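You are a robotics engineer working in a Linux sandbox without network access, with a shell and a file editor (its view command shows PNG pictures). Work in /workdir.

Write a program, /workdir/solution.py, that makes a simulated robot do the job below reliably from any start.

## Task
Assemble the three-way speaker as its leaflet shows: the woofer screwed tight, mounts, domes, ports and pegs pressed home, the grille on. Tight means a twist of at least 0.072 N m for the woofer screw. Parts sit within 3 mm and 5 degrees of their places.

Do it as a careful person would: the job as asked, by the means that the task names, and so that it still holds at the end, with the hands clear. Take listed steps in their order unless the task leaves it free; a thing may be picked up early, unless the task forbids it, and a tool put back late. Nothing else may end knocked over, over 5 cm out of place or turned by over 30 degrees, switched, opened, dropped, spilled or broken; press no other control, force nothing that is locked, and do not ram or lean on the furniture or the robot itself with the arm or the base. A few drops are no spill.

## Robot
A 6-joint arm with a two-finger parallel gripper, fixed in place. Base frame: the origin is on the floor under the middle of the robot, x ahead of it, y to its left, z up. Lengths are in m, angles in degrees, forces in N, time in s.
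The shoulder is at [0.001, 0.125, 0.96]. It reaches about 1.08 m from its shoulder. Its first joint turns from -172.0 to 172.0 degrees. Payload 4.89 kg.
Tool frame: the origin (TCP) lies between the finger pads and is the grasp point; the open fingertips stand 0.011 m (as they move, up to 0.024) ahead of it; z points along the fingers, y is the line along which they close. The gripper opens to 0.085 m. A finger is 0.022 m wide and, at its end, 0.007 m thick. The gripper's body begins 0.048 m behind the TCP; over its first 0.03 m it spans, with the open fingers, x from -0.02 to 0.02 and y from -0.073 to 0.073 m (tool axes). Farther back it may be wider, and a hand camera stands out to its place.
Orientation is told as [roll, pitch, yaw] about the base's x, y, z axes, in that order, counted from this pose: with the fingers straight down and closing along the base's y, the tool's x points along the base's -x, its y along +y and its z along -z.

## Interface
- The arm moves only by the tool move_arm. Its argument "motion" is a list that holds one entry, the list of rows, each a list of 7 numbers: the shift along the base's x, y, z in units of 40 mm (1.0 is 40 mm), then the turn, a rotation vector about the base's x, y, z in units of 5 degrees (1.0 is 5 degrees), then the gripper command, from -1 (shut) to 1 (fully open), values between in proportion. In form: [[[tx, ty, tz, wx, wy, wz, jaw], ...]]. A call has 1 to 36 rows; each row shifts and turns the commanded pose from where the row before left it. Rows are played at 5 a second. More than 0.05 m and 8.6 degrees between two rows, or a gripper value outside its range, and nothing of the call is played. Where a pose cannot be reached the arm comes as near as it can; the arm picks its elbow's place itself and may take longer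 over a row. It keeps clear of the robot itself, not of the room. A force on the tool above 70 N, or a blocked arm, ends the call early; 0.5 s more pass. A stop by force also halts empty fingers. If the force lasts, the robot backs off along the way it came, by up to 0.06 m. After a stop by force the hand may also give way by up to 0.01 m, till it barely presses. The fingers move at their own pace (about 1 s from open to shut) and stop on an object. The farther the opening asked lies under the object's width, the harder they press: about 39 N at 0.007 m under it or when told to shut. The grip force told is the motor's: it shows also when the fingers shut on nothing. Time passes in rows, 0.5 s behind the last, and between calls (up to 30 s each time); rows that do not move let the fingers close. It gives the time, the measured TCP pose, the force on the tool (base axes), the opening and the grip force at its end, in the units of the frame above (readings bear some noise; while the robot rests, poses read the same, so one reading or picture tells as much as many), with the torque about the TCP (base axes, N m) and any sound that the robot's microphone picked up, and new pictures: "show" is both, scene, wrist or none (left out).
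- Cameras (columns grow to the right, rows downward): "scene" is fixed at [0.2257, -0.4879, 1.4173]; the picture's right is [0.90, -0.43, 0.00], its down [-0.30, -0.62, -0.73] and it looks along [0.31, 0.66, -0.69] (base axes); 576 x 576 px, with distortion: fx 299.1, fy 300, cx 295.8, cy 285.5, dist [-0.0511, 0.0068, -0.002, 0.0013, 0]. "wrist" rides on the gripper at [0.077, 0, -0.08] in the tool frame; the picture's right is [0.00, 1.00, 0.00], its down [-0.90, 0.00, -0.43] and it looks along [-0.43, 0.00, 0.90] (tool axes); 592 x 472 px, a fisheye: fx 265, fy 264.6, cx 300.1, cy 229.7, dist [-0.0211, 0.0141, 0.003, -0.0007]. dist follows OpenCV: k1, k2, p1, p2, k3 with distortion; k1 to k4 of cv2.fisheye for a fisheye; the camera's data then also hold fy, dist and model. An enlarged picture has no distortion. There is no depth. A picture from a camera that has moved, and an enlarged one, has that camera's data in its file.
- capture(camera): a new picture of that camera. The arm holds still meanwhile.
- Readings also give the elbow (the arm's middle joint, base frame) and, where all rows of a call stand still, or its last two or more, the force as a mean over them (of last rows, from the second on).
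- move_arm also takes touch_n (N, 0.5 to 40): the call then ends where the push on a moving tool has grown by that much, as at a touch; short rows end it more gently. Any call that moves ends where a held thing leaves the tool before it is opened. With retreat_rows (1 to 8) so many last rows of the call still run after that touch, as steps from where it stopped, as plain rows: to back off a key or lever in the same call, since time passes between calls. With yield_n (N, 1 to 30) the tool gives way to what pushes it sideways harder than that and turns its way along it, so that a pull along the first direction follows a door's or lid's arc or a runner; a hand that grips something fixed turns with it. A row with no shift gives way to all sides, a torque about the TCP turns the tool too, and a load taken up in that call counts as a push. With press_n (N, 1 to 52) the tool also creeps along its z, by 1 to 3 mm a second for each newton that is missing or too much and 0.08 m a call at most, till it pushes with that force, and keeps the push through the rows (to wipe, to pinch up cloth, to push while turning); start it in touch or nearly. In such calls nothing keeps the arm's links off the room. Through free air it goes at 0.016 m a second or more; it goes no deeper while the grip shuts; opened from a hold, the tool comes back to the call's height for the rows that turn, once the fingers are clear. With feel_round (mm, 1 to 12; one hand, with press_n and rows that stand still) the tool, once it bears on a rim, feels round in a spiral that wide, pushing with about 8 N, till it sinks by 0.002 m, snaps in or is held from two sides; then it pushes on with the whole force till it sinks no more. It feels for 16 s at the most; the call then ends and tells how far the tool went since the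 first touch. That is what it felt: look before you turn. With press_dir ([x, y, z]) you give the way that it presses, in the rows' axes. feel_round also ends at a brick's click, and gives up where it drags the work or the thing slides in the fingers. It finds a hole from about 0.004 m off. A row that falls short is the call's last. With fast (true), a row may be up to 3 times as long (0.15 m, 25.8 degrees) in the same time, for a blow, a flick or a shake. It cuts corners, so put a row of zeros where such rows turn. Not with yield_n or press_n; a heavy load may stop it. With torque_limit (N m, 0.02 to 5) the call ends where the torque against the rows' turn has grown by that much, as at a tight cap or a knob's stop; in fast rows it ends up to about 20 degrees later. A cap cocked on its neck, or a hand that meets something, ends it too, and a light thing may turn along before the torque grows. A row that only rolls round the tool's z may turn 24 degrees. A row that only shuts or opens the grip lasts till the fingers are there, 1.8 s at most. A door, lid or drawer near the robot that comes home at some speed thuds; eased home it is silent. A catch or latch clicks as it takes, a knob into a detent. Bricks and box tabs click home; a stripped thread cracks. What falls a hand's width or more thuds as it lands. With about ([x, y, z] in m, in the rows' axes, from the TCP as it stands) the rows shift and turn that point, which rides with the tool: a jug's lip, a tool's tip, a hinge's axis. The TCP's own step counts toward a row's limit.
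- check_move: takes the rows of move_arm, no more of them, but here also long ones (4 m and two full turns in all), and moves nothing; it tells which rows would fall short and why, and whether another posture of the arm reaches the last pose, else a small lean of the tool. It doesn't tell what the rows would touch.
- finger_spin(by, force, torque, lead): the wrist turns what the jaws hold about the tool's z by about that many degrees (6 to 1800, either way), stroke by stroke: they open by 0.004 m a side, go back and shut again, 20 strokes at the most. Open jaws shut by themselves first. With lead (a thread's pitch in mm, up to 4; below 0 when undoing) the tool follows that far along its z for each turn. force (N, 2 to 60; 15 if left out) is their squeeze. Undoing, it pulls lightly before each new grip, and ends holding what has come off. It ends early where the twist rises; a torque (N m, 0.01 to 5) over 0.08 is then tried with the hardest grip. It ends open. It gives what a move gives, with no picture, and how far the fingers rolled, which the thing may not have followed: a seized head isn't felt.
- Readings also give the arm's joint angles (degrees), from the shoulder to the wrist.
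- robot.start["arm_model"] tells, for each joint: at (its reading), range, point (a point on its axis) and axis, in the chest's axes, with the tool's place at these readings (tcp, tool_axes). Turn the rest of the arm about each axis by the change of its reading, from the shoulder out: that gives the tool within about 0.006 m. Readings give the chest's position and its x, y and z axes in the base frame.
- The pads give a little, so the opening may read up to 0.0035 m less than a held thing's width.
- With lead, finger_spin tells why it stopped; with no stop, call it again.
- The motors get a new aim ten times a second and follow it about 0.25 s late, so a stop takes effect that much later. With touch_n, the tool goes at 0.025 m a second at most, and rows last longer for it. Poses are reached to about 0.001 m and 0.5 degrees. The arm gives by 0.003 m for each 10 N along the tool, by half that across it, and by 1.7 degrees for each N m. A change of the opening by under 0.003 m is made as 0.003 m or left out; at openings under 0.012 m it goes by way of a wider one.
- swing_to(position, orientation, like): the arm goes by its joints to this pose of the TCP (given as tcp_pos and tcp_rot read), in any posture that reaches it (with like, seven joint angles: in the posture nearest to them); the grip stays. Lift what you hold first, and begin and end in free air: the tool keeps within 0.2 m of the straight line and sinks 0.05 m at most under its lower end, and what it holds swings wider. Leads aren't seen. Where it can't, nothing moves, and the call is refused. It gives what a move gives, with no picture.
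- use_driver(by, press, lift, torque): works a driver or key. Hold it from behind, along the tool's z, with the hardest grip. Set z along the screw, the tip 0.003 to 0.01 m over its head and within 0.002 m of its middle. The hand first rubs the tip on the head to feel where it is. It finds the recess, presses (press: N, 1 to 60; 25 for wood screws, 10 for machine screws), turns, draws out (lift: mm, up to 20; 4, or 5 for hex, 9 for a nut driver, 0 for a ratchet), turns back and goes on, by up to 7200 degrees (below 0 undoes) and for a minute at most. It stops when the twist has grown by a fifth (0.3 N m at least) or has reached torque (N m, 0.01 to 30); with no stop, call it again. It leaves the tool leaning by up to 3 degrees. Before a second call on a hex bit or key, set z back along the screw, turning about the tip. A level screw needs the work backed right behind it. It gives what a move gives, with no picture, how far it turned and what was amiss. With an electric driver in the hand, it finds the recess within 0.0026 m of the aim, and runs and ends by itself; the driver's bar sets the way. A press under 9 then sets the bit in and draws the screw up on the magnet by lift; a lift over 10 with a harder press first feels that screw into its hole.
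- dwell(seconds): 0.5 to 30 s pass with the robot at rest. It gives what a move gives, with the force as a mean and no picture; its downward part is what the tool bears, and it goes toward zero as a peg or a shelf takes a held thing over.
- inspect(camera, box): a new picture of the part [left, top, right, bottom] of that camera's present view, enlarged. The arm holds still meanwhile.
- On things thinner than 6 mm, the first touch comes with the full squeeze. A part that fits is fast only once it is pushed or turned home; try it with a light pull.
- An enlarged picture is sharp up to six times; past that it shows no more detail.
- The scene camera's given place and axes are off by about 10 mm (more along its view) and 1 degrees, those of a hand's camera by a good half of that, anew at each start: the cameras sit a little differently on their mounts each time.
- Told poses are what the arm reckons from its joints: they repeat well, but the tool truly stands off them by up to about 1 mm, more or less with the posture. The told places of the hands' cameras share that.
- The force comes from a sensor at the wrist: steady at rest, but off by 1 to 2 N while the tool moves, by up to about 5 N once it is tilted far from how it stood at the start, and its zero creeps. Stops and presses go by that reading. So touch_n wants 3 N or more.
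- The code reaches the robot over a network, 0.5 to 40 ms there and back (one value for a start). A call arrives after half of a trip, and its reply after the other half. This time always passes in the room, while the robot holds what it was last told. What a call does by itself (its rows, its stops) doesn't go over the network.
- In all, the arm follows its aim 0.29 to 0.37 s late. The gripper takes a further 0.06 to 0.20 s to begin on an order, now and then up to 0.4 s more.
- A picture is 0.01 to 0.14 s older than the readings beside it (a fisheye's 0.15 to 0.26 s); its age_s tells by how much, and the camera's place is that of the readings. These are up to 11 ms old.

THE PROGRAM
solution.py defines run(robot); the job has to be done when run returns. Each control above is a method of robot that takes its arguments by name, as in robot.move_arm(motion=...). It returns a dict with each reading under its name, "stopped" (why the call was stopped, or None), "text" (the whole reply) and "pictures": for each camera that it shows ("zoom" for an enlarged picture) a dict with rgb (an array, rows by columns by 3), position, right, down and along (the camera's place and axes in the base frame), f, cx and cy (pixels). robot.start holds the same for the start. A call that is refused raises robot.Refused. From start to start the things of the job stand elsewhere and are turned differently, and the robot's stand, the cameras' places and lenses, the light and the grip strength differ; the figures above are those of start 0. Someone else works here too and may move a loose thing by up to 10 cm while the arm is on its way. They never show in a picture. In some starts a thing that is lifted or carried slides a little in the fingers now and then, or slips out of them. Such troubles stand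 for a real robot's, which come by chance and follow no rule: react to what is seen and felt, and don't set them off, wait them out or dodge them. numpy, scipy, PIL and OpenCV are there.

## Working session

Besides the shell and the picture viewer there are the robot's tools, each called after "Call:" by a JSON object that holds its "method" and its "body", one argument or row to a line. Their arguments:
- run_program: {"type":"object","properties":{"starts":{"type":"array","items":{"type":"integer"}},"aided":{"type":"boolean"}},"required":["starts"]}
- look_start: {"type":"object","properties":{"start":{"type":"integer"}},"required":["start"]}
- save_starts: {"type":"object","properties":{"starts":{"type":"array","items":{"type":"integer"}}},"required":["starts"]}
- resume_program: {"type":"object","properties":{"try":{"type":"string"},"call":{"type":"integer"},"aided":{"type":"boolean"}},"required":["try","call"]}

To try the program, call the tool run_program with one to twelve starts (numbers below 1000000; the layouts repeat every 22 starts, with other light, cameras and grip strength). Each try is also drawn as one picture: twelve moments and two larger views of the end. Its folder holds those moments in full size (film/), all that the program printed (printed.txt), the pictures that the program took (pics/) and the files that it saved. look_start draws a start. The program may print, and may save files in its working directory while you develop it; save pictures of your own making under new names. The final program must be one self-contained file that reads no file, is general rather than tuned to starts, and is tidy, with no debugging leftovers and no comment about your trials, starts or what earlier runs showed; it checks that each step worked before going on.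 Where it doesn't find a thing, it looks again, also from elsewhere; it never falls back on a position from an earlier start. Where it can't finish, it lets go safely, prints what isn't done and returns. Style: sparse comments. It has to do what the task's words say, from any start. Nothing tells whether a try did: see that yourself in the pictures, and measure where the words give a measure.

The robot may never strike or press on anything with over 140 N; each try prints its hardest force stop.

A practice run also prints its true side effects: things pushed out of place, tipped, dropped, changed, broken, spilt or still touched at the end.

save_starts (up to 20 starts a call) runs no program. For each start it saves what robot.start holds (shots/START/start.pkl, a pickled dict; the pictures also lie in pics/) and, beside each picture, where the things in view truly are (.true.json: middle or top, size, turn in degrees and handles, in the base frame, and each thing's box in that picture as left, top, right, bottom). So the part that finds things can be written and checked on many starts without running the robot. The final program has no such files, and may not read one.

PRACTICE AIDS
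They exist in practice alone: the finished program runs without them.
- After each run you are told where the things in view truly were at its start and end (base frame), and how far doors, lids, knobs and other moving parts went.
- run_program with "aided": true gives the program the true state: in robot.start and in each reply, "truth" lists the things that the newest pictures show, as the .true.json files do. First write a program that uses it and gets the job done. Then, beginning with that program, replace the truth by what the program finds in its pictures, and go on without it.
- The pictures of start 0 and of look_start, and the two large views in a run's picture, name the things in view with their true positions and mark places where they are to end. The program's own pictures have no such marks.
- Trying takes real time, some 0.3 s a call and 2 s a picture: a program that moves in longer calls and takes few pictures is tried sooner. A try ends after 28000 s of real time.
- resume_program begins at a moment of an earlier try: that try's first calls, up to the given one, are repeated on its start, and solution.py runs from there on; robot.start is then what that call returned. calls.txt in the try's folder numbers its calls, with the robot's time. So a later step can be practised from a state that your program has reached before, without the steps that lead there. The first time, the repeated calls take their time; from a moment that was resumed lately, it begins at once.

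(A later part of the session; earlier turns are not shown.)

Call:
{"method": "run_program", "body": {
  "starts": [120,124,126,128,130,131]
}}

```text
start 120: the program ran to its end; ended at 1314 s after 669 calls; force stops 0; side effects: none; picture: runs/050_start120/film.png
truly, at the start (base frame, m): three-way cabinet middle [0.758, 0.478, 0.758], turned -41.0 degrees; square woofer middle [0.988, 0.32, 0.753], turned 33.0 degrees; slatted grille middle [0.541, 0.696, 0.725], turned -49.0 degrees; midrange mount middle [0.355, 0.679, 0.74], turned 147.0 degrees; dome midrange middle [0.879, 0.263, 0.739], turned -58.0 degrees; tweeter mount middle [0.587, 0.452, 0.735], turned -38.0 degrees; dome tweeter middle [0.696, 0.159, 0.734], turned -171.0 degrees; bass port middle [0.669, 0.306, 0.736], turned -40.0 degrees; bass port middle [0.605, 0.241, 0.735], turned -121.0 degrees; grille peg middle [0.374, 0.535, 0.727], turned 117.0 degrees; grille peg middle [0.312, 0.544, 0.727], turned 120.0 degrees; grille peg middle [0.478, 0.569, 0.727], turned -98.0 degrees; grille peg middle [0.29, 0.619, 0.727], turned -62.0 degrees; screw block middle [0.788, 0.166, 0.73], turned -45.0 degrees
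truly, at the end (base frame, m): three-way cabinet middle [0.755, 0.478, 0.758], turned -40.0 degrees; square woofer middle [0.708, 0.517, 0.785], turned 50.0 degrees; slatted grille middle [0.755, 0.478, 0.831], turned -40.0 degrees; midrange mount middle [0.773, 0.462, 0.782], turned 91.0 degrees; dome midrange middle [0.773, 0.462, 0.795], turned -39.0 degrees; tweeter mount middle [0.831, 0.413, 0.787], turned -49.0 degrees; dome tweeter middle [0.831, 0.413, 0.8], turned -151.0 degrees; bass port middle [0.838, 0.471, 0.778], turned -123.0 degrees; bass port middle [0.775, 0.396, 0.778], turned -161.0 degrees; grille peg middle [0.808, 0.346, 0.812], turned -85.0 degrees; grille peg middle [0.893, 0.446, 0.812], turned -115.0 degrees; leaflet middle [0.972, 0.647, 0.853], turned -41.0 degrees; screw block middle [0.788, 0.166, 0.73], turned -45.0 degrees
truly, parts that move: way bar (green end pushed in: it drives in; red: o slides from -5 (shut) to 5 (open) mm: 5 at the start, 5 to 5 on the way, 5 at the end; electric cross screwdriver shaft turns from 0 (shut) to 360 (open) degrees: 0 at the start, 0 to 0 on the way, 0 at the end
the woofer slid in the fingers; trying again
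stopped in row 4: the held thing left the tool; trying again
stopped in row 4: the held thing left the tool; trying again
The speaker is assembled.

start 124: the program ran to its end; ended at 1527 s after 805 calls; force stops 0; side effects: none; picture: runs/050_start124/film.png
truly, at the start (base frame, m): three-way cabinet middle [0.742, 0.318, 0.758], turned -45.0 degrees; square woofer middle [0.991, 0.255, 0.753], turned 123.0 degrees; slatted grille middle [0.504, 0.542, 0.725], turned -50.0 degrees; woofer screw middle [0.503, 0.226, 0.723], turned 154.0 degrees; midrange mount middle [0.589, 0.268, 0.74], turned -8.0 degrees; dome midrange middle [0.899, -0.082, 0.739], turned -50.0 degrees; tweeter mount middle [0.799, 0.095, 0.735], turned 37.0 degrees; dome tweeter middle [0.771, -0.037, 0.734], turned -134.0 degrees; bass port middle [0.895, 0.128, 0.736], turned -53.0 degrees; bass port middle [0.64, 0.152, 0.736], turned 5.0 degrees; grille peg middle [0.384, 0.307, 0.727], turned 178.0 degrees; grille peg middle [0.519, 0.38, 0.727], turned -165.0 degrees; grille peg middle [0.374, 0.337, 0.727], turned -133.0 degrees; grille peg middle [0.606, 0.395, 0.727], turned 119.0 degrees; peg block middle [0.4, 0.384, 0.73], turned -67.0 degrees; screw block middle [0.788, 0.025, 0.73], turned -45.0 degrees
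truly, at the end (base frame, m): three-way cabinet middle [0.763, 0.296, 0.758], turned -45.0 degrees; square woofer middle [0.718, 0.34, 0.785], turned 135.0 degrees; slatted grille middle [0.763, 0.295, 0.831], turned -45.0 degrees; woofer screw middle [0.719, 0.392, 0.794], turned 59.0 degrees; midrange mount middle [0.78, 0.279, 0.782], turned -24.0 degrees; dome midrange middle [0.78, 0.279, 0.795], turned -20.0 degrees; tweeter mount middle [0.833, 0.225, 0.787], turned 51.0 degrees; dome tweeter middle [0.833, 0.225, 0.8], turned -118.0 degrees; bass port middle [0.776, 0.213, 0.778], turned 63.0 degrees; bass port middle [0.846, 0.282, 0.778], turned 118.0 degrees; grille peg middle [0.899, 0.253, 0.812], turned -179.0 degrees; grille peg middle [0.627, 0.338, 0.812], turned -135.0 degrees; grille peg middle [0.721, 0.432, 0.812], turned -135.0 degrees; grille peg middle [0.69, 0.357, 0.806], turned -116.0 degrees; leaflet middle [0.846, 0.544, 0.853], turned -51.0 degrees; electric cross screwdriver middle [1.053, 0.047, 0.879], turned 19.0 degrees
truly, parts that move: electric cross screwdriver shaft turns from 0 (shut) to 360 (open) degrees: 0 at the start, 0 to 0 on the way, 0 at the end; way bar (green end pushed in: it drives in; red: o slides from -5 (shut) to 5 (open) mm: 5 at the start, 5 to 5 on the way, 5 at the end
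the woofer was not gripped; trying again
the peg could not be taken where it was; trying again
the peg was not made out in the fingers; trying again
the peg is not where it was; trying again
the peg was not made out in the fingers; trying again
the peg is not where it was; trying again
the cabinet was not made out; trying again
The speaker is assembled.

start 126: the program ran to its end; ended at 1747 s after 771 calls; force stops 0; side effects: none; picture: runs/050_start126/film.png
truly, at the start (base frame, m): three-way cabinet middle [0.495, -0.566, 0.758], turned -135.0 degrees; square woofer middle [0.411, -0.795, 0.753], turned 27.0 degrees; slatted grille middle [0.804, -0.41, 0.725], turned -158.0 degrees; woofer screw middle [0.277, -0.61, 0.723], turned -143.0 degrees; woofer screw middle [0.325, -0.639, 0.723], turned 171.0 degrees; woofer screw middle [0.336, -0.857, 0.723], turned -66.0 degrees; midrange mount middle [0.647, -0.613, 0.74], turned -106.0 degrees; dome midrange middle [0.285, -0.744, 0.739], turned 6.0 degrees; tweeter mount middle [0.438, -0.389, 0.735], turned -33.0 degrees; dome tweeter middle [0.061, -0.698, 0.734], turned 117.0 degrees; bass port middle [0.305, -0.487, 0.736], turned 71.0 degrees; bass port middle [0.387, -0.506, 0.736], turned -126.0 degrees; grille peg middle [0.732, -0.496, 0.736], turned 14.0 degrees; grille peg middle [0.736, -0.4, 0.736], turned -163.0 degrees; grille peg middle [0.836, -0.364, 0.727], turned 107.0 degrees; grille peg middle [0.467, -0.28, 0.727], turned -17.0 degrees
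truly, at the end (base frame, m): three-way cabinet middle [0.494, -0.566, 0.758], turned -135.0 degrees; square woofer middle [0.538, -0.522, 0.785], turned 45.0 degrees; slatted grille middle [0.804, -0.41, 0.725], turned -158.0 degrees; woofer screw middle [0.283, -0.826, 0.723], turned -147.0 degrees; midrange mount middle [0.647, -0.613, 0.74], turned -106.0 degrees; dome midrange middle [0.285, -0.744, 0.739], turned 6.0 degrees; tweeter mount middle [0.438, -0.389, 0.735], turned -33.0 degrees; dome tweeter middle [0.061, -0.698, 0.734], turned 117.0 degrees; bass port middle [0.305, -0.487, 0.736], turned 71.0 degrees; bass port middle [0.387, -0.506, 0.736], turned -126.0 degrees; grille peg middle [0.732, -0.496, 0.736], turned 14.0 degrees; grille peg middle [0.736, -0.4, 0.736], turned -163.0 degrees; grille peg middle [0.836, -0.364, 0.727], turned 107.0 degrees; grille peg middle [0.467, -0.28, 0.727], turned -17.0 degrees; electric cross screwdriver middle [0.155, -0.754, 0.879], turned -50.0 degrees; screw block middle [0.202, -0.612, 0.73], turned -135.0 degrees
truly, parts that move: way bar (green end pushed in: it drives in; red: o slides from -5 (shut) to 5 (open) mm: 5 at the start, 5 to 5 on the way, 5 at the end; electric cross screwdriver shaft turns from 0 (shut) to 360 (open) degrees: 0 at the start, 0 to 0 on the way, 0 at the end
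the screw was not gripped; trying again
the screw could not be taken where it was; trying again
the screw cannot be got at; trying again
the screw cannot be got at; trying again
the screw cannot be got at; trying again
the screw cannot be got at; trying again
no loose screw was found; trying again
the screw is not where it was; trying again
the screw cannot be got at; trying again
no loose screw was found
Not done: screw 4 set in, screw 1 tight, screw 2 tight, screw 3 tight, screw 4 tight, midrange mount home, tweeter mount home, midrange dome home, tweeter dome home, port 1 home, port 2 home, peg 1 home, peg 2 home, peg 3 home, peg 4 home, grille home

start 128: the program ran to its end; ended at 1258 s after 638 calls; force stops 0; side effects: none; picture: runs/050_start128/film.png
truly, at the start (base frame, m): three-way cabinet middle [0.778, 0.354, 0.758], turned -45.0 degrees; square woofer middle [1.041, 0.283, 0.753], turned -26.0 degrees; slatted grille middle [0.555, 0.576, 0.725], turned -45.0 degrees; midrange mount middle [0.56, 0.312, 0.74], turned 79.0 degrees; dome midrange middle [0.797, -0.013, 0.739], turned -122.0 degrees; dome tweeter middle [0.921, 0.169, 0.734], turned -87.0 degrees; bass port middle [0.735, 0.196, 0.736], turned 66.0 degrees; bass port middle [0.664, 0.162, 0.736], turned 41.0 degrees; grille peg middle [0.577, 0.403, 0.727], turned -31.0 degrees; grille peg middle [0.645, 0.263, 0.727], turned 35.0 degrees
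truly, at the end (base frame, m): three-way cabinet middle [0.771, 0.352, 0.758], turned -46.0 degrees; square woofer middle [0.729, 0.397, 0.785], turned -46.0 degrees; slatted grille middle [0.771, 0.352, 0.831], turned -46.0 degrees; midrange mount middle [0.788, 0.335, 0.782], turned 64.0 degrees; dome midrange middle [0.788, 0.335, 0.795], turned -93.0 degrees; tweeter mount middle [0.841, 0.28, 0.787], turned -147.0 degrees; dome tweeter middle [0.841, 0.28, 0.8], turned -73.0 degrees; bass port middle [0.783, 0.269, 0.778], turned 148.0 degrees; bass port middle [0.854, 0.337, 0.778], turned 136.0 degrees; grille peg middle [0.811, 0.216, 0.812], turned -166.0 degrees; leaflet middle [1.0, 0.576, 0.853], turned -45.0 degrees; screw block middle [0.824, 0.06, 0.73], turned -45.0 degrees; peg block middle [0.46, 0.431, 0.73], turned -45.0 degrees
truly, parts that move: way bar (green end pushed in: it drives in; red: o slides from -5 (shut) to 5 (open) mm: 5 at the start, 5 to 5 on the way, 5 at the end
The speaker is assembled.

start 130: the program ran to its end; ended at 1554 s after 741 calls; force stops 0; side effects: none; picture: runs/050_start130/film.png
truly, at the start (base frame, m): three-way cabinet middle [0.636, -0.354, 0.758], turned -135.0 degrees; square woofer middle [0.515, -0.523, 0.753], turned -134.0 degrees; slatted grille middle [0.877, -0.088, 0.725], turned -127.0 degrees; midrange mount middle [0.594, -0.16, 0.74], turned 130.0 degrees; dome midrange middle [0.44, -0.447, 0.739], turned -108.0 degrees; tweeter mount middle [0.558, -0.255, 0.735], turned -128.0 degrees; dome tweeter middle [0.249, -0.593, 0.734], turned -42.0 degrees; bass port middle [0.472, -0.298, 0.736], turned -180.0 degrees; bass port middle [0.399, -0.281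, 0.736], turned 50.0 degrees; grille peg middle [0.876, 0.005, 0.735], turned -118.0 degrees; grille peg middle [0.812, -0.15, 0.737], turned -21.0 degrees; grille peg middle [0.922, -0.034, 0.727], turned -36.0 degrees; grille peg middle [0.739, 0.06, 0.727], turned 154.0 degrees; screw block middle [0.343, -0.4, 0.73], turned -135.0 degrees; electric cross screwdriver middle [0.418, -0.624, 0.879], turned -39.0 degrees; way bar (green end pushed in: it drives in; red: o middle [0.415, -0.628, 0.828], slid to 0.005 (shut -0.005, open 0.005)
truly, at the end (base frame, m): three-way cabinet middle [0.637, -0.357, 0.758], turned -134.0 degrees; square woofer middle [0.68, -0.313, 0.785], turned -134.0 degrees; slatted grille middle [0.637, -0.358, 0.831], turned -134.0 degrees; midrange mount middle [0.62, -0.375, 0.782], turned 71.0 degrees; dome midrange middle [0.62, -0.375, 0.795], turned -92.0 degrees; tweeter mount middle [0.567, -0.429, 0.787], turned -142.0 degrees; dome tweeter middle [0.567, -0.429, 0.8], turned -10.0 degrees; bass port middle [0.554, -0.372, 0.778], turned 139.0 degrees; bass port middle [0.625, -0.44, 0.778], turned 108.0 degrees; grille peg middle [0.677, -0.221, 0.812], turned 137.0 degrees; grille peg middle [0.502, -0.402, 0.812], turned -59.0 degrees; grille peg middle [0.772, -0.312, 0.812], turned 99.0 degrees; electric cross screwdriver middle [0.418, -0.624, 0.879], turned -39.0 degrees; leaflet middle [0.897, -0.521, 0.853], turned -139.0 degrees; cross screwdriver middle [0.483, -0.676, 0.821], turned -39.0 degrees; way bar (green end pushed in: it drives in; red: o middle [0.415, -0.628, 0.828], slid to 0.005 (shut -0.005, open 0.005)
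truly, parts that move: way bar (green end pushed in: it drives in; red: o slides from -5 (shut) to 5 (open) mm: 5 at the start, 5 to 5 on the way, 5 at the end; electric cross screwdriver shaft turns from 0 (shut) to 360 (open) degrees: 0 at the start, 0 to 0 on the way, 0 at the end
the screw was not gripped; trying again
stopped in row 32: the held thing left the tool; trying again
stopped in row 4: the held thing left the tool; trying again
the arm fell short; trying again
The speaker is assembled.

start 131: the program ran to its end; ended at 1353 s after 672 calls; force stops 0; side effects: none; picture: runs/050_start131/film.png
truly, at the start (base frame, m): three-way cabinet middle [0.8, 0.1, 0.758], turned -90.0 degrees; square woofer middle [0.836, -0.116, 0.753], turned -171.0 degrees; slatted grille middle [0.792, 0.463, 0.725], turned -112.0 degrees; midrange mount middle [0.649, 0.208, 0.74], turned 170.0 degrees; dome midrange middle [0.614, 0.036, 0.739], turned -159.0 degrees; tweeter mount middle [0.621, 0.122, 0.735], turned -65.0 degrees; dome tweeter middle [0.682, -0.187, 0.734], turned -82.0 degrees; bass port middle [0.561, -0.075, 0.736], turned -30.0 degrees; bass port middle [0.947, -0.109, 0.736], turned -42.0 degrees; grille peg middle [0.583, 0.394, 0.727], turned 137.0 degrees; grille peg middle [0.566, 0.343, 0.727], turned -98.0 degrees; grille peg middle [0.911, 0.216, 0.727], turned 69.0 degrees; grille peg middle [0.769, 0.382, 0.737], turned -177.0 degrees; electric cross screwdriver middle [0.672, -0.308, 0.879], turned 2.0 degrees; way bar (green end pushed in: it drives in; red: o middle [0.672, -0.312, 0.828], slid to 0.005 (shut -0.005, open 0.005); cross screwdriver middle [0.755, -0.304, 0.821], turned 2.0 degrees
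truly, at the end (base frame, m): three-way cabinet middle [0.8, 0.1, 0.758], turned -90.0 degrees; square woofer middle [0.8, 0.162, 0.785], turned -180.0 degrees; slatted grille middle [0.8, 0.1, 0.831], turned -90.0 degrees; midrange mount middle [0.8, 0.076, 0.782], turned 125.0 degrees; dome midrange middle [0.8, 0.076, 0.795], turned -158.0 degrees; tweeter mount middle [0.8, 0.0, 0.787], turned -81.0 degrees; dome tweeter middle [0.8, 0.0, 0.8], turned -68.0 degrees; bass port middle [0.849, 0.032, 0.778], turned 105.0 degrees; bass port middle [0.751, 0.032, 0.778], turned 104.0 degrees; grille peg middle [0.734, -0.026, 0.812], turned 180.0 degrees; leaflet middle [1.112, 0.162, 0.853], turned -91.0 degrees; screw block middle [0.625, -0.14, 0.73], turned -90.0 degrees
truly, parts that move: way bar (green end pushed in: it drives in; red: o slides from -5 (shut) to 5 (open) mm: 5 at the start, 5 to 5 on the way, 5 at the end
the peg is not where it was; trying again
The speaker is assembled.
```

```bash
cd /workdir; grep -n "=====\|TROUBLE" runs/050_start124/log.txt | cut -c1-120 | tail -22; W=230 ./lg 050_start124 1000 9999 | head -150
```

```text
150: 296.9   460 ===== screw 4 set in
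169: 348.9   507 ===== screw 1 tight
192: 452.9   651 ===== screw 2 tight
216: 553.5   764 ===== screw 3 tight
238: 654.7   880 ===== screw 4 tight
269: 773.4  1020 ===== midrange mount home
287: 808.4  1065 ===== tweeter mount home
300: 840.8  1102 ===== midrange dome home
314: 872.9  1136 ===== tweeter dome home
328: 904.4  1169 ===== port 1 home
341: 943.4  1217 ===== port 2 home
363:1012.3  1297 ===== peg 1 home
382:1056.0  1352 ===== peg 2 home
407:1123.8  1429 ===== peg 3 home
430:1190.4  1514 ===== peg 4 home
436:1240.0  1580 TROUBLE the peg could not be taken where it was
448:1302.1  1644 TROUBLE the peg was not made out in the fingers
451:1303.9  1646 TROUBLE the peg is not where it was
470:1365.6  1719 TROUBLE the peg was not made out in the fingers
473:1367.9  1721 TROUBLE the peg is not where it was
497:1487.0  1858 ===== grille home
504:1506.6  1878 TROUBLE the cabinet was not made out
1001.3 #87 sight port q 0.97 d [-0.12 -0.05 -0.95] rot [0.14 -0.06 0. ] rise 1.05 astray 0.16 tilt [0.06 -0.14]
1010.3 push snap 0.0212 [-8.4, -3.8, 36.3]
1012.3 ===== peg 1 home
1012.3 plan peg direct True cost 2.14/2.66 grasp 1.10 w 14/25 lean 53>37 r 0.46>0.86 z 788.2
1018.0 #89 examine peg q 0.87 d [-0. 0.54 0. ] rot [-0. 0. 0.49]
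1023.7 grip peg width 0.014 miss [-0.1 0.21 -0.36] left 0 air 3.036
1030.9 #90 regauge peg q 0.9 d [0.12 0.2 0.09] rot [-0.37 -0.11 0.01]
1034.5 insert peg depth 5.234 of 7 off [-0.2 -0.29 1.77] [-2.1, 2.1, 3.3]
1037.1 driven 7.434 [-1.7, 2.2, 2.1] None
1039.5 #93 sight peg q 0.84 d [-0.46 -0. 0.97] rot [-0.13 -1.24 0. ] rise 2.98 astray 0.08 tilt [-0.97 -0.78]
1051.8 push snap 0.0061 [-8.7, -1.5, 35.5]
1056.0 peg after snap
1056.0 #96 sight peg q 0.86 d [0.7 0.1 -0.01] rot [-0.53 1.71 0. ] rise -0.01 astray 0.14 tilt [-0.13 0.81]
1056.0 ===== peg 2 home
1056.0 plan peg direct False cost 0.62/2.47 grasp 0.25 w 14/25 lean 0>0 r 0.43>0.59 z 726.8
1063.6 #97 examine peg q 0.79 d [-0.34 0.38 0. ] rot [0. -0. -0.07]
1069.2 grip peg width 0.014 miss [0.44 -0.22 0.07] left 0 air 2.963
1080.5 plan peg direct True cost 1.64/2.14 grasp 0.50 w 14/25 lean 53>37 r 0.59>0.78 z 788.1
1084.3 #98 examine peg q 0.78 d [-4.65 -1.01 0. ] rot [0. 0. 0.15]
1084.3 plan peg direct True cost 1.54/2.04 grasp 0.50 w 14/25 lean 53>37 r 0.59>0.78 z 788.1
1086.2 #99 examine peg q 0.81 d [-0.1 0. 0. ] rot [-0. -0. -0.04]
1092.1 grip peg width 0.0137 miss [-0.18 0.28 0.84] left 0 air 1.434
1099.3 #100 regauge peg q 0.88 d [0.66 0.28 -0.31] rot [-0.19 -0.11 0. ]
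1102.9 insert peg depth 5.282 of 7 off [0.36 0.22 1.72] [-1.6, 2.5, 3.5]
1105.4 driven 9.082 [-0.9, 2.1, -1.8] None
1108.2 #103 sight peg q 0.85 d [-0.05 0.12 -0.71] rot [-0.3 -0.73 0. ] rise 1.29 astray 0.16 tilt [-0.73 -0.31]
1119.4 push snap 0.0058 [-5.3, -2.4, 34.4]
1123.8 peg after snap
1123.8 #106 sight peg q 0.9 d [0.38 0.02 0.44] rot [-0.2 1.37 -0. ] rise 0.45 astray 0.15 tilt [0.09 0.8 ]
1123.8 ===== peg 3 home
1123.8 plan peg direct False cost 0.84/2.62 grasp 0.65 w 8/19 lean 8>8 r 0.59>0.61 z 726.8
1132.7 #107 examine peg q 0.84 d [-0.25 -0.12 0. ] rot [-0. -0. 0.27]
1138.5 grip peg width 0.0076 miss [-0.05 0.1 -0.34] left 0 air 2.709
1149.4 plan peg direct True cost 1.68/2.22 grasp 0.50 w 14/25 lean 53>38 r 0.61>0.65 z 788.1
1154.0 #108 examine peg q 0.83 d [0.18 -0.17 0. ] rot [-0. -0. -0.18]
1159.6 grip peg width 0.0137 miss [-0.48 -0.19 0.11] left 0 air 1.434
1166.8 #109 regauge peg q 0.93 d [-0.23 0.66 -0.27] rot [0.14 -0.28 0.01]
1170.1 insert peg depth 4.249 of 7 off [0.44 0.35 2.75] [1.2, 1.2, 2.0]
1172.4 driven 6.449 [0.3, 1.4, 3.6] None
1175.0 #112 sight peg q 0.87 d [0.22 -0.24 2.03] rot [0.29 0.29 -0. ] rise 4.03 astray 0.19 tilt [0.41 -0. ]
1186.0 push snap 0.0061 [-5.4, -1.5, 36.1]
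1190.4 peg after snap
1190.4 #115 sight peg q 0.9 d [0.03 0.41 0.4 ] rot [-1.13 0.42 0. ] rise 0.41 astray 0.08 tilt [-0.1 1.08]
1190.4 ===== peg 4 home
1201.1 #116 anyhow peg q 0.64 d [0. 0. 0.] rot [0. 0. 0.] axis [0.86 0.51 -0. ] at [-149.71 -40.24 6.86] evidence 0.69116634 mat 0.5618
1214.8 #117 examine peg q 0.77 d [0.11 -0.28 0.11] rot [0.01 -0.03 -0.06]
1218.1 #118 examine peg q 0.74 d [-0.13 0.16 0.09] rot [-0.42 0.68 -0.02]
1218.1 nudge [0.03 -0.03 0. ]
1240.0 nudged [0.02 -0.02 0. ]
1240.0 TROUBLE the peg could not be taken where it was
1240.0 plan peg direct False cost 1.09/2.74 grasp 0.91 w 51/62 lean 1>0 r 0.65>0.62 z 726.8
1248.0 #119 examine peg q 0.74 d [-0.02 -0.14 0. ] rot [-0. -0. 0.]
1254.4 grip peg width 0.0508 miss [0.4 0.12 0.32] left 0 air 4.303
1266.9 plan peg direct True cost 1.69/2.19 grasp 0.50 w 14/25 lean 53>38 r 0.62>0.79 z 788.4
1273.5 #120 examine peg q 0.78 d [0.07 0.58 0. ] rot [0. 0. 0.]
1279.0 grip peg width 0.0137 miss [-0.13 -0.01 -0.22] left 0 air 1.434
1288.0 #121 regauge peg q 0.25 d [0.36 0.03 1.34] rot [0.82 0.02 0. ]
1288.0 #122 regauge peg q 0.24 d [0.29 0.04 1.38] rot [0.79 0.03 -0. ]
1288.0 #123 regauge peg q 0.24 d [-0.83 0.18 1.77] rot [0.23 -0.53 0. ]
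1302.1 TROUBLE the peg was not made out in the fingers
1302.1 plan peg direct True cost 2.05/2.65 grasp 0.50 w 14/25 lean 53>38 r 0.67>0.79 z 788.4
1303.9 #124 examine peg q 0.25 d [-11.47 -3.37 0. ] rot [-0. 0. 178.7]
1303.9 TROUBLE the peg is not where it was
1316.3 #125 anyhow peg q 0.85 d [0. 0. 0.] rot [0. 0. 0.] axis [-0.97 -0.22 -0. ] at [-37.66 179.71 6.51] evidence 0.6900344 mat 1
1316.3 plan peg direct True cost 2.17/2.92 grasp 1.40 w 14/25 lean 45>45 r 0.64>0.79 z 788.4
1330.5 #126 examine peg q 0.64 d [-0. 0.22 0. ] rot [-0. 0. -0.07]
1336.2 grip peg width 0.0137 miss [0.81 0.08 -0.24] left 0 air 3.055
1345.9 #127 regauge peg q 0.43 d [0.81 -0.37 -0.01] rot [0.35 -0.69 -0.06]
1345.9 #128 regauge peg q 0.68 d [0.87 -1.21 0.07] rot [-2.74 -1.89 -0.04]
1345.9 #129 regauge peg q 0.26 d [1.7 -1.76 -0.51] rot [-4.93 -5. 0.01]
1347.8 insert peg depth -5.055 of 7 off [-2.28 0.02 12.05] [-2.9, 3.4, 3.0]
1350.2 feel time: 1350.2 tcp_pos: [0.7026, 0.4483, 0.8407] tcp_rot: [-0.1, 41.1, 134.6] ft_force: [-3.7, 1.7, 3.8] mean force: [-3.76, 3.38, 8.18] moment: [0.09, -0.1, 0.04] grip_width: 0.0 grasp_force: 28.8 joint angles: [3
1350.2 felt 0.6452 off [-3.28 2.32 6.35] 0.9006 0
1353.0 #132 regauge peg q 0.08 d [-1.46 0.85 -0.21] rot [0.76 -0.87 -0.02]
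1353.0 #133 regauge peg q 0.13 d [-0.14 -1.18 -0.28] rot [2.9 0.69 -0.02]
1353.0 #134 regauge peg q 0.42 d [9.57 -9.52 1.33] rot [-3.93 -5.06 0.05]
1365.6 TROUBLE the peg was not made out in the fingers
1365.6 plan peg direct True cost 1.38/2.48 grasp 0.80 w 14/25 lean 30>60 r 0.67>0.79 z 788.4
1367.9 #135 examine peg q 0.01 d [0.7 0.16 0. ] rot [0. -0. 0.02]
1367.9 TROUBLE the peg is not where it was
1381.7 #136 anyhow peg q 0.15 d [0. 0. 0.] rot [0. 0. 0.] axis [-0.71 0.7 0.03] at [-113.75 78.04 36.24] evidence 0.16757631 mat 0.4375
1397.8 #137 anyhow peg q 0.15 d [0. 0. 0.] rot [0. 0. 0.] axis [0.48 -0.29 -0.83] at [-71.31 84.36 67.1 ] evidence 0.19797859 mat 0.3946
1414.3 #138 anyhow peg q 0.01 d [0. 0. 0.] rot [0. 0. 0.] axis [-0.01 0.22 -0.97] at [71.89 78.54 36.02] evidence 0.064321816 mat 0.4156
1448.7 #139 anyhow peg q 0.76 d [0. 0. 0.] rot [0. 0. 0.] axis [0.03 -0.05 1. ] at [125.12 -65.41 92.01] evidence 0.6626642 mat 0.5301
1468.0 push None 0.0058 [-3.2, -1.6, 35.2]
1472.5 #142 sight peg q 0.85 d [0.56 0.51 0.46] rot [-3.53 -0.15 0.01] rise 0.98 astray 0.72 tilt [-0.85 -1.4 ]
1482.5 push None 0.0061 [-7.4, -3.2, 47.6]
1487.0 #145 sight peg q 0.84 d [-0.64 0.2 -0.39] rot [0.29 -1.91 0. ] rise 0.59 astray 0.43 tilt [0.29 0.16]
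1487.0 ===== grille home
1487.0 plan grille direct True cost 0.46/0.54 grasp 0.25 w 38/49 lean 0>0 r 0.70>0.76 z 825.0
1491.2 #146 examine grille q 0.94 d [-0.36 0.3 0. ] rot [0. 0. -0.02]
1497.5 grip grille width 0.0374 miss [0.09 0.14 -0.29] left 0 air 3.29
1503.1 #147 regauge grille q 0.92 d [0.03 -0.29 0.27] rot [-0.03 -0. -0.04]
1506.6 TROUBLE the cabinet was not made out
1509.3 #150 regauge grille q 0.93 d [-0.02 -0.05 0. ] rot [0.02 -0.02 0.03]
1512.9 insert grille depth 11.3 of 11 off [0.01 -0.35 -0.3 ] [0.3, -0.1, 2.7]
1515.3 #153 sight grille q 0.91 d [0.15 -0.32 -1.86] rot [-0.03 0.16 0.02] rise 0.14 astray 0.36 tilt [0.09 0.13]
1522.3 push None 0.0223 [-3.6, -0.3, 16.5]
1524.7 #156 sight grille q 0.95 d [0.14 -0.14 0.37] rot [-0.01 0.02 -0.01] rise 0.51 astray 0.55 tilt [0.1 0.15]
```

```bash
cd /workdir; W=230 ./lg 050_start126 0 700 | head -120
```

```text
63.2 survey [('cabinet', array([0.5 , -0.57, 0.76])), ('screw block', array([0.2 , -0.61, 0.73])), ('peg block', array([0.57, -0.25, 0.73])), ('grille', array([0.8 , -0.41, 0.72])), ('tweeter mount', array([0.44,
105.2 height -0.0007311 [2.28 -0.56 3.67] [0.39 -0.11 -0.04] 1 [77. 0. -80.]
105.2 ===== woofer seated
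105.2 plan woofer direct True cost 0.05/0.15 grasp 0.00 w 20/31 lean 6>6 r 0.87>0.71 z 751.6
110.6 #1 examine woofer q 0.89 d [-0.1 -0.21 0. ] rot [0. 0. 0.02]
116.1 grip woofer width 0.0191 miss [0.09 0.07 0.24] left 0 air 44.84
121.3 #2 regauge woofer q 0.88 d [-0.04 0.11 -0.5 ] rot [-0.09 0.04 0.21]
125.6 #4 regauge woofer q 0.82 d [0.07 -0.13 -0.21] rot [-0.03 -0.03 -0.07]
127.1 insert woofer depth 43.83 of 43.5 off [0.13 0.21 -0.33] [-0.1, 0.0, -1.6]
129.6 #7 sight woofer q 0.8 d [0.05 0.32 -2.61] rot [-0.19 -0.18 -0.13] rise -0.61 astray 0.35 tilt [-0.01 -0.26]
129.6 woofer holes 0.4337
129.6 ===== screw 1 set in
129.6 plan screw direct False cost 0.60/3.24 grasp 0.55 w 9/20 lean 0>0 r 0.66>0.64 z 722.6
138.5 #8 examine screw q 0.42 d [0.84 0.73 0. ] rot [-0. -0. 0.01]
144.0 grip screw width 0.0087 miss [-0.06 0.02 0.2 ] left 1.728 air 0.1981
155.2 plan screw direct True cost 2.28/3.12 grasp 1.10 w 9/20 lean 60>23 r 0.64>0.75 z 791.7
162.4 #9 examine screw q 0.39 d [-0.31 -1.29 0. ] rot [0. -0. 2.35]
168.0 grip screw width 0.0087 miss [-0.9 -0.05 0.05] left 0 air 1.078
175.2 #10 regauge screw q 0.62 d [0.14 0.31 0.55] rot [0. -0.75 0. ]
175.2 #11 regauge screw q 0.63 d [0.14 -0.4 -0.42] rot [-1. -0.73 0.01]
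175.2 #12 regauge screw q 0.68 d [0.13 -1.13 2.6 ] rot [-18.42 -0.74 0.27]
178.6 insert screw depth 3.91 of 7.5 off [0.18 -0.1 3.59] [-0.8, -1.1, 0.7]
183.0 feel time: 183.0 tcp_pos: [0.538, -0.5898, 0.8227] tcp_rot: [0.4, -22.6, 89.7] ft_force: [-0.3, -0.6, 0.6] mean force: [-0.73, -0.44, 5.02] moment: [-0.03, -0.09, -0.01] grip_width: 0.0087 grasp_force: 27.3 joint angl
183.0 felt 10.91 off [-1.12 -1.2 -3.41] 0.4539 0
185.3 #15 sight screw q 0.82 d [-0.31 -0.16 0.13] rot [1.69 0.43 -0. ] rise 4.63 astray 0.36 tilt [0.89 1.5 ]
185.3 ===== screw 2 set in
185.3 plan screw direct False cost 0.63/3.33 grasp 0.50 w 9/20 lean 0>0 r 0.70>0.64 z 722.6
192.5 #16 examine screw q 0.35 d [0.07 0.51 0. ] rot [0. 0. 2.1]
198.0 grip screw width 0.0087 miss [0.24 -0.13 0.16] left 1.458 air 0.1641
209.5 plan screw direct True cost 2.11/3.15 grasp 1.10 w 9/20 lean 60>23 r 0.64>0.74 z 792.0
213.4 #17 examine screw q 0.37 d [0.46 -0.71 0. ] rot [0. -0. 1.63]
219.0 grip screw width 0.0087 miss [0.02 -0.5 -0.74] left 0 air 1.078
229.1 #18 regauge screw q 0.74 d [0.15 -0.3 0.04] rot [-1.16 -0.63 0. ]
229.1 #19 regauge screw q 0.75 d [0.07 -0.32 -0.3 ] rot [-2.16 1.02 0.04]
229.1 #20 regauge screw q 0.74 d [1.46 0.29 2.59] rot [9.15 -17.54 -0.3 ]
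232.6 insert screw depth 7.65 of 7.5 off [-0.8 0.15 -0.15] [0.3, 1.1, 1.2]
234.8 #23 sight screw q 0.85 d [0.08 0.01 0.4 ] rot [0.22 1.64 -0. ] rise 4.9 astray 0.11 tilt [-1. 1.31]
234.8 ===== screw 3 set in
234.8 plan screw direct False cost 2.93/4.26 grasp 2.03 w 21/32 lean 38>9 r 0.90>0.66 z 722.6
247.4 #24 examine screw q 0.44 d [-0.3 -0.59 0. ] rot [-0. -0. 1.45]
253.2 grip screw width 0 miss [0.2 -0.24 0.28] left 0 air 0.6718
256.5 TROUBLE the screw was not gripped
284.0 #25 anyhow screw q 0.53 d [0. 0. 0.] rot [0. 0. 0.] axis [-0.91 0.39 0.14] at [326.96 35.97 3.42] evidence 0.41991284 mat 1
295.3 #26 examine screw q 0.38 d [0.19 0.22 0. ] rot [0. 0. 1.13]
299.8 #27 examine screw q 0.37 d [-0.04 -0.08 0. ] rot [0. 0. -0.01]
299.8 nudge None
323.6 TROUBLE the screw could not be taken where it was
337.6 #28 anyhow screw q 0.04 d [0. 0. 0.] rot [0. 0. 0.] axis [0.06 0.16 0.98] at [306.57 -186.36 10.47] evidence 0.08854031 mat 0.4012
357.3 #29 anyhow screw q 0.54 d [0. 0. 0.] rot [0. 0. 0.] axis [-0.9 0.42 0.14] at [333. 34.17 3.42] evidence 0.4824401 mat 0.9973
357.3 plan screw direct False cost 2.55/4.01 grasp 1.82 w 20/31 lean 8>8 r 0.61>0.66 z 722.6
374.8 #30 examine screw q 0.48 d [-0.2 1.66 0. ] rot [-0. -0. 0.67]
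381.5 grip screw width 0.0075 miss [0.19 0.18 0.31] left 0 air 0.7721
392.8 plan screw direct True cost 2.22/3.05 grasp 1.10 w 9/20 lean 60>23 r 0.66>0.67 z 791.8
399.6 #31 examine screw q 0.44 d [5.23 5.01 0. ] rot [0. -0. 27.35]
399.6 plan screw direct True cost 2.37/4.58 grasp 1.10 w 9/20 lean 45>38 r 0.66>0.67 z 793.8
403.9 #32 examine screw q 0.39 d [0.05 0.04 0. ] rot [-0. 0. -0.76]
409.7 grip screw width 0.0087 miss [-0.53 0.13 0.41] left 0 air 0.9653
416.5 #33 regauge screw q 0.63 d [-0.14 -0.09 0.23] rot [-0.11 0.55 -0. ]
416.5 #34 regauge screw q 0.75 d [-0.09 -0.31 -0.36] rot [-2.81 -0.21 -0.03]
419.7 insert screw depth 5.994 of 5.5 off [0.25 -0.35 -0.49] [2.0, 0.9, 1.0]
422.1 #37 sight screw q 0.87 d [-0.36 0.05 0. ] rot [-1.56 -0.48 0. ] rise 4.5 astray 0.38 tilt [-0.76 -1.45]
422.1 ===== screw 4 set in
428.2 #38 examine screw q 0.45 d [0.14 0.18 0. ] rot [0. -0. -0.18]
432.3 #39 examine screw q 0.38 d [-0.02 0. 0. ] rot [0. 0. 0.02]
432.3 nudge None
432.3 TROUBLE the screw cannot be got at
455.7 #40 anyhow screw q 0.57 d [0. 0. 0.] rot [0. 0. 0.] axis [-0.89 0.44 0.14] at [333.22 34.79 3.21] evidence 0.43882352 mat 0.9605
472.0 #41 examine screw q 0.47 d [0.38 0.31 0. ] rot [-0. 0. 1.9]
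480.4 #42 examine screw q 0.39 d [-0.07 -0.14 0. ] rot [0. -0. -1.39]
480.4 nudge None
480.4 TROUBLE the screw cannot be got at
507.2 #43 anyhow screw q 0.55 d [0. 0. 0.] rot [0. 0. 0.] axis [-0.9 0.41 0.14] at [332.9 34.85 3.21] evidence 0.43272337 mat 0.9375
522.9 #44 examine screw q 0.42 d [0.21 0.12 0. ] rot [-0. -0. -0.12]
531.2 #45 examine screw q 0.41 d [-0.03 0.02 0. ] rot [-0. 0. 0.22]
531.2 nudge None
531.2 TROUBLE the screw cannot be got at
556.9 #46 anyhow screw q 0.26 d [0. 0. 0.] rot [0. 0. 0.] axis [0.67 0.73 0.14] at [304.63 204.87 3.21] evidence 0.5974292 mat 0.5625
580.1 #47 anyhow screw q 0.32 d [0. 0. 0.] rot [0. 0. 0.] axis [-0.74 0.66 0.14] at [309.84 214.95 3.21] evidence 0.7101525 mat 0.4153
602.5 #48 anyhow screw q 0.61 d [0. 0. 0.] rot [0. 0. 0.] axis [-0.89 0.43 0.14] at [333.09 35.02 3.21] evidence 0.4312418 mat 0.9767
618.9 #49 examine screw q 0.45 d [0.17 0.23 0. ] rot [-0. -0. 1.69]
627.3 #50 examine screw q 0.4 d [0.07 0.16 0. ] rot [-0. -0. -0.31]
627.3 nudge None
627.3 TROUBLE the screw cannot be got at
645.9 #51 anyhow screw q 0.1 d [0. 0. 0.] rot [0. 0. 0.] axis [-0.21 -0.22 0.95] at [141.05 43.14 9.47] evidence 0.3389978 mat 0.3743
668.5 #52 anyhow screw q 0.17 d [0. 0. 0.] rot [0. 0. 0.] axis [0.72 -0.68 0.14] at [348.89 11.15 3.21] evidence 0.40209147 mat 0.3843
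696.1 #53 anyhow screw q 0.11 d [0. 0. 0.] rot [0. 0. 0.] axis [0.7 -0.71 0.1 ] at [347.75 -6.11 0.71] evidence 0.22135076 mat 0.4121
```

```bash
cd /workdir; R=runs/050_start124; python3 mont.py v/m.jpg 3 660 $R/f120.jpg $R/f121.jpg $R/f124.jpg $R/f126.jpg $R/f128.jpg $R/f134.jpg $R/f139.jpg $R/f142.jpg $R/f145.jpg; cat mont.py; grep -n "1279.0\|128[0-9]\.\|129[0-9]\.\|130[0-2]\." $R/log.txt | cut -c1-200 | head -20; grep " 134[5-9]\.\| 135[0-9]\.\|^134[5-9]\.\|^135[0-9]\.\|^136[0-5]\." $R/log.txt | cut -c1-520
```

```text
import sys,cv2,numpy as np
# usage: mont.py out cols size files...
out,cols,size=sys.argv[1],int(sys.argv[2]),int(sys.argv[3])
ims=[]
for f in sys.argv[4:]:
    im=cv2.imread(f)
    if im is None: continue
    s=size/max(im.shape[:2]); im=cv2.resize(im,None,fx=s,fy=s,interpolation=cv2.INTER_AREA if s<1 else cv2.INTER_CUBIC)
    cv2.putText(im,f.split('/')[-1][:-4],(4,14),0,0.45,(255,0,255),1)
    ims.append(im)
H=max(i.shape[0] for i in ims);W=max(i.shape[1] for i in ims)
ims=[cv2.copyMakeBorder(i,0,H-i.shape[0],0,W-i.shape[1],0) for i in ims]
while len(ims)%cols: ims.append(np.zeros_like(ims[0]))
cv2.imwrite(out,np.vstack([np.hstack(ims[i:i+cols]) for i in range(0,len(ims),cols)]))
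19:  74.0   129    cand woofer [1291.  252.  754.] 0.39 0.19 0.75 0.7
443:1279.0  1614 grip peg width 0.0137 miss [-0.13 -0.01 -0.22] left 0 air 1.434
444:1288.0  1628    #121 regauge peg q 0.25 d [0.36 0.03 1.34] rot [0.82 0.02 0.  ]
445:1288.0  1628    #122 regauge peg q 0.24 d [0.29 0.04 1.38] rot [ 0.79  0.03 -0.  ]
446:1288.0  1628    #123 regauge peg q 0.24 d [-0.83  0.18  1.77] rot [ 0.23 -0.53  0.  ]
447:1299.5  1642    move {'touch_n': 4} | stopped in row 7: touch |  F [-1.8, 3.1, 4.3] err [ 0.37 -0.45  4.4 ]
448:1302.1  1644 TROUBLE the peg was not made out in the fingers
449:1302.1  1644 plan peg direct True cost 2.05/2.65 grasp 0.50 w 14/25 lean 53>38 r 0.67>0.79 z 788.4
1345.9  1696    #127 regauge peg q 0.43 d [ 0.81 -0.37 -0.01] rot [ 0.35 -0.69 -0.06]
1345.9  1696    #128 regauge peg q 0.68 d [ 0.87 -1.21  0.07] rot [-2.74 -1.89 -0.04]
1345.9  1696    #129 regauge peg q 0.26 d [ 1.7  -1.76 -0.51] rot [-4.93 -5.    0.01]
1345.9  1696    #130 register cabinet q 0.41 d [-0.24 -0.04 -0.2 ] rot [0.   0.   0.03]
1345.9  1696    #131 register cabinet q 0.41 d [-0.24 -0.04 -0.2 ] rot [0.   0.   0.04]
1347.8  1701    move {'touch_n': 6} | stopped in row 3: touch |  F [-2.9, 3.4, 3.0] err [-2.28  0.02 16.05]
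1347.8  1701 insert peg depth -5.055 of 7 off [-2.28  0.02 12.05] [-2.9, 3.4, 3.0]
1350.2  1706    move {'press_n': 10, 'press_dir': [0, 0, -1], 'feel_round': 3} | stopped in row 5: it sank and bears again, or is held from two sides |  F [-3.7, 1.7, 3.8] err [-1.   2.3 -5.7]
1350.2  1706 feel time: 1350.2 tcp_pos: [0.7026, 0.4483, 0.8407] tcp_rot: [-0.1, 41.1, 134.6] ft_force: [-3.7, 1.7, 3.8] mean force: [-3.76, 3.38, 8.18] moment: [0.09, -0.1, 0.04] grip_width: 0.0 grasp_force: 28.8 joint angles: [36.6, 51.5, 0.0, 71.5, 130.1, 130.6, -100.7] elbow: [0.3228, 0.204, 1.2241] joints allow a turn about the tool's z of: [270.0, -70.0] the tool went since the first touch: [-0.0009, 0.0021, 
1350.2  1706 felt 0.6452 off [-3.28  2.32  6.35] 0.9006 0
1353.0  1709    #132 regauge peg q 0.08 d [-1.46  0.85 -0.21] rot [ 0.76 -0.87 -0.02]
1353.0  1709    #133 regauge peg q 0.13 d [-0.14 -1.18 -0.28] rot [ 2.9   0.69 -0.02]
1353.0  1709    #134 regauge peg q 0.42 d [ 9.57 -9.52  1.33] rot [-3.93 -5.06  0.05]
1365.6  1719 TROUBLE the peg was not made out in the fingers
1365.6  1719 plan peg direct True cost 1.38/2.48 grasp 0.80 w 14/25 lean 30>60 r 0.67>0.79 z 788.4
```

View /workdir/v/m.jpg

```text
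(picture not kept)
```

```bash
cd /workdir; R=runs/050_start126; python3 - <<'E'
import cv2,numpy as np
R='/workdir/runs/050_start126/'
ims=[cv2.imread(R+f'f{n:03d}.jpg') for n in (24,25,29)]
w=max(i.shape[1] for i in ims)
cv2.imwrite('/workdir/v/m.jpg',cv2.resize(np.vstack([np.pad(x,((0,0),(0,w-x.shape[1]),(0,0))) for x in ims]),None,fx=.7,fy=.7))
E
grep "^ 2[3-9][0-9]\.\|^ 3[0-3][0-9]\." $R/log.txt | grep move | cut -c1-200; ls $R/pics | sed -n '1,200p' | grep wrist.png | head -30 | tr '\n' ' '; cat lib.py
```

```text
 320.9   436    move {'touch_n': 6} | stopped in row 12: touch |  F [0.5, 2.0, 2.5] err [ 9.49 -5.79  0.65]
000_wrist.png 001_wrist.png 005_wrist.png 008_wrist.png 012_wrist.png 015_wrist.png 019_wrist.png 022_wrist.png 026_wrist.png 029_wrist.png 032_wrist.png 036_wrist.png 039_wrist.png 043_wrist.png 047_wrist.png 050_wrist.png 053_wrist.png 057_wrist.png 060_wrist.png 063_wrist.png 067_wrist.png 070_wrist.png 075_wrist.png 166_wrist.png 191_wrist.png 246_wrist.png import glob,pickle,time,sys
from dbg import DEBUG
for _f in sorted(glob.glob('/workdir/src/[a-w]_*.py')): exec(compile(open(_f).read(),_f,'exec'))
np.set_printoptions(precision=4,suppress=True,linewidth=200)
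NAMES={'cabinet':'three-way cabinet','woofer':'square woofer','grille':'slatted grille','midrange dome':'dome midrange','tweeter dome':'dome tweeter','port':'bass port','peg':'grille peg','screw':'woofer screw'}
def L(s,n): return pickle.load(open(f'/workdir/data/{s}/{n}.pkl','rb'))
def draw(view,things,scale=1):
    im=cv2.resize(view.rgb[...,::-1].copy(),None,fx=scale,fy=scale,interpolation=cv2.INTER_CUBIC)
    for t in things:
        P,_=t.kind.shape.outline(apply(inverse(t.T),view.eye))
        for u in (view.project(apply(t.T,P))+.5)*scale-.5: cv2.circle(im,(int(u[0]*8),int(u[1]*8)),6,(255,0,255),-1,cv2.LINE_AA,3)
    return im
def tile(ims,cols,size=None,out='/workdir/v/a.png'):
    if size: ims=[cv2.resize(i,None,fx=size/max(i.shape[:2]),fy=size/max(i.shape[:2]),interpolation=cv2.INTER_AREA) for i in ims]
    H=max(i.shape[0] for i in ims);W=max(i.shape[1] for i in ims)
    ims=[cv2.copyMakeBorder(i,0,H-i.shape[0],0,W-i.shape[1],0) for i in ims]
    while len(ims)%cols: ims.append(np.zeros_like(ims[0]))
    cv2.imwrite(out,np.vstack([np.hstack(ims[i:i+cols]) for i in range(0,len(ims),cols)]))
def load_views(s):
    recs=L(s,'recs'); E,g,C=L(s,'cal2'); lens=Lens(mat_tint([p for p in recs if p['tag']=='calwide']),E,g)
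    V={}
    for p in recs[2:]:
        v=View(p,lens); hide_hand(v,.085); V.setdefault(p['tag'],[]).append(v)
    return V,C
KINDS={k.name:k for k in PARTS+BLOCKS+[CABINET]}
def load_bench(s):
    things,frame,depth,bits,shape=L(s,'bench'); kin=Kinematics(L(s,'start'))
    b=Bench.__new__(Bench); b.things=[Thing(KINDS[n],T) for n,T in things]; b.cabinet=b.things[0]; b.base=kin.base; b.top=b.cabinet.T[2,3]
    b.frame,b.depth=frame,depth; b.filled=np.unpackbits(bits)[:np.prod(shape)].reshape(shape).astype(bool)
    back=b.ORIGIN[1]+np.arange(shape[1])*b.CELL>depth
    b.filled&=ndimage.binary_dilation(ndimage.binary_opening(b.filled[...,1:3].all(-1),np.ones((2,2))))[...,None]|back[None,:,None]; b.measure_clutter()
    return b,kin
def load_fit(run,n,scale=1):
    d=pickle.load(open(f'{run}/f{n:03d}.pkl','rb')); lens=Lens(*d['lens']); views=[]
    for png,told,focal,centre,fisheye,clear in d['views']:
        rgb=cv2.imdecode(png,1); clear=np.unpackbits(clear)[:rgb.shape[0]*rgb.shape[1]].reshape(rgb.shape[:2])
        if scale!=1: rgb=cv2.resize(rgb,None,fx=scale,fy=scale,interpolation=cv2.INTER_AREA); clear=cv2.resize(clear,rgb.shape[1::-1],interpolation=cv2.INTER_NEAREST)
        v=View.__new__(View); v.rgb,v.lens,v.told,v.focal,v.centre,v.fisheye,v.clear,v.colours=rgb,lens,told,focal*scale,(centre+.5)*scale-.5,fisheye,clear,{}
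        views.append(v)
    b=Bench.__new__(Bench); b.things=[Thing(KINDS[k],T,np.zeros(3) if s else None) for k,T,s in d['things']]; b.cabinet=b.things[0]; b.top=b.cabinet.T[2,3]
    t=Thing(KINDS[d['kind']],d['T0']); b.things.append(t)
    return d,b,t,views
def load_moves(run):
    out=[]
    with open(f'{run}/moves.pkl','rb') as f:
        while True:
            try: out.append(pickle.load(f))
            except EOFError: return out
def load_state(run,nn):
    s=pickle.load(open(f'/workdir/runs/{run}/state{nn:02d}.pkl','rb')); kin=Kinematics(pickle.load(open(f'/workdir/runs/{run}/start.pkl','rb')))
    b=object.__new__(Bench); b.things=[Thing(KINDS[n],T,seat) for n,T,seat in s['things']]
    b.cabinet=b.things[0]; b.base=kin.base; b.top=s['top']; b.frame=s['frame']; b.depth=s['depth']; b.refuted=[]; 
    b.filled=np.unpackbits(s['bits'])[:np.prod(s['shape'])].reshape(s['shape']).astype(bool); b.measure_clutter()
    return b,kin,Planner(kin,b)
def load_pics(run,t0,t1,lens,width=0.085):
    import json
    from PIL import Image
    calls=[l.split() for l in open(f'/workdir/runs/{run}/calls.txt') if l[0].isdigit()]
    times=[float(c[1]) for c in calls if c[3] in ('capture','inspect')]
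    files=sorted(glob.glob(f'/workdir/runs/{run}/pics/*.json'),key=lambda f:int(f.split('/')[-1].split('_')[0]))[2:]
    out=[]
    for f,t in zip(files,times):
        if t0<=t<=t1:
            d=json.load(open(f)); d['rgb']=np.array(Image.open(f[:-4]+'png').convert('RGB')); v=View(d,lens); hide_hand(v,width); v.time=t; v.name=f.split('/')[-1]; out.append(v)
    return out
def pic(run,name,lens,width=0.085):
    import json
    from PIL import Image
    f=glob.glob(f'/workdir/runs/{run}/pics/{name:03d}_*.json')[0]
    d=json.load(open(f)); d['rgb']=np.array(Image.open(f[:-4]+'png').convert('RGB')); v=View(d,lens); hide_hand(v,width); v.name=name; return v
def resurvey(run,first,last):
    "bench and lens from the survey pictures first..last of a run"
    import os
    cache=f'/workdir/runs/{run}/resurvey.pkl'
    names=[int(f.split('/')[-1][:3]) for f in sorted(glob.glob(f'/workdir/runs/{run}/pics/*.json'))]
    lens=Lens((0.19,0.16)); views=[pic(run,n,lens) for n in names if first<=n<=last]
    wides=[v for v in views if v.fisheye is not None]; lens.tint=mat_tint([{'rgb':v.rgb} for v in wides[:6]])
    if os.path.exists(cache): T,lens.correction,lens.gain=pickle.load(open(cache,'rb'))
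    else:
        T=cabinet_poses(wides[0])[0][0]; T=calibrate(views[:12],CABINET.shape,T,0.012); T=calibrate(views,CABINET.shape,T,0.003,0.72)
        pickle.dump((T,lens.correction,lens.gain),open(cache,'wb'))
    b=Bench(Thing(CABINET,T),vec(.06,0,.96),wides); b.detect([GRILLE,*BLOCKS],views)
    return b,lens,views
def clutter_from(b,run,nn):
    s,_,_=load_state(run,nn); b.frame,b.depth,b.filled,b.field,b.base=s.frame,s.depth,s.filled,s.field,s.base
def bench_map(b,th=None,half=.3,scale=9,marks=()):
    H=np.where(b.filled.any(-1),b.filled.shape[2]-np.argmax(b.filled[...,::-1],-1),0)
    im=cv2.applyColorMap((H.T[::-1]*4).astype(np.uint8),cv2.COLORMAP_JET); im=cv2.resize(im,None,fx=scale,fy=scale,interpolation=cv2.INTER_NEAREST)
    px=lambda P:[(int((p[0]+.5)*scale),int((H.shape[1]-p[1]-.5)*scale)) for p in (apply(inverse(b.frame),P)-b.ORIGIN)/b.CELL]
    for t in b.things:
        for p in px(t.skin): cv2.circle(im,p,1,(255,255,255) if t is not th else (0,0,255),-1)
    for r in (.6,.8,1.0):
        for p in px(level(b.base)+r*heading(np.arange(0,6.3,.02))): cv2.circle(im,p,1,(0,255,255),-1)
    for p in px(np.array(marks).reshape(-1,3)): cv2.circle(im,p,3,(0,255,0),-1)
    x,y=px((th or b.cabinet).centre[None])[0]; n=int(half/b.CELL*scale)
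    im=cv2.copyMakeBorder(im,n,n,n,n,0); return im[y:y+2*n,x:x+2*n]
def situation(run,nn,n):
    "bench as at fit n, clutter as at checkpoint nn"
    b,kin,pl=load_state(run,nn); d,b2,t,views=load_fit('runs/'+run,n); t.T=d['T']
    b.things=b2.things; b.cabinet=b.things[0]
    return b,kin,pl,t,d['tool'],views
```

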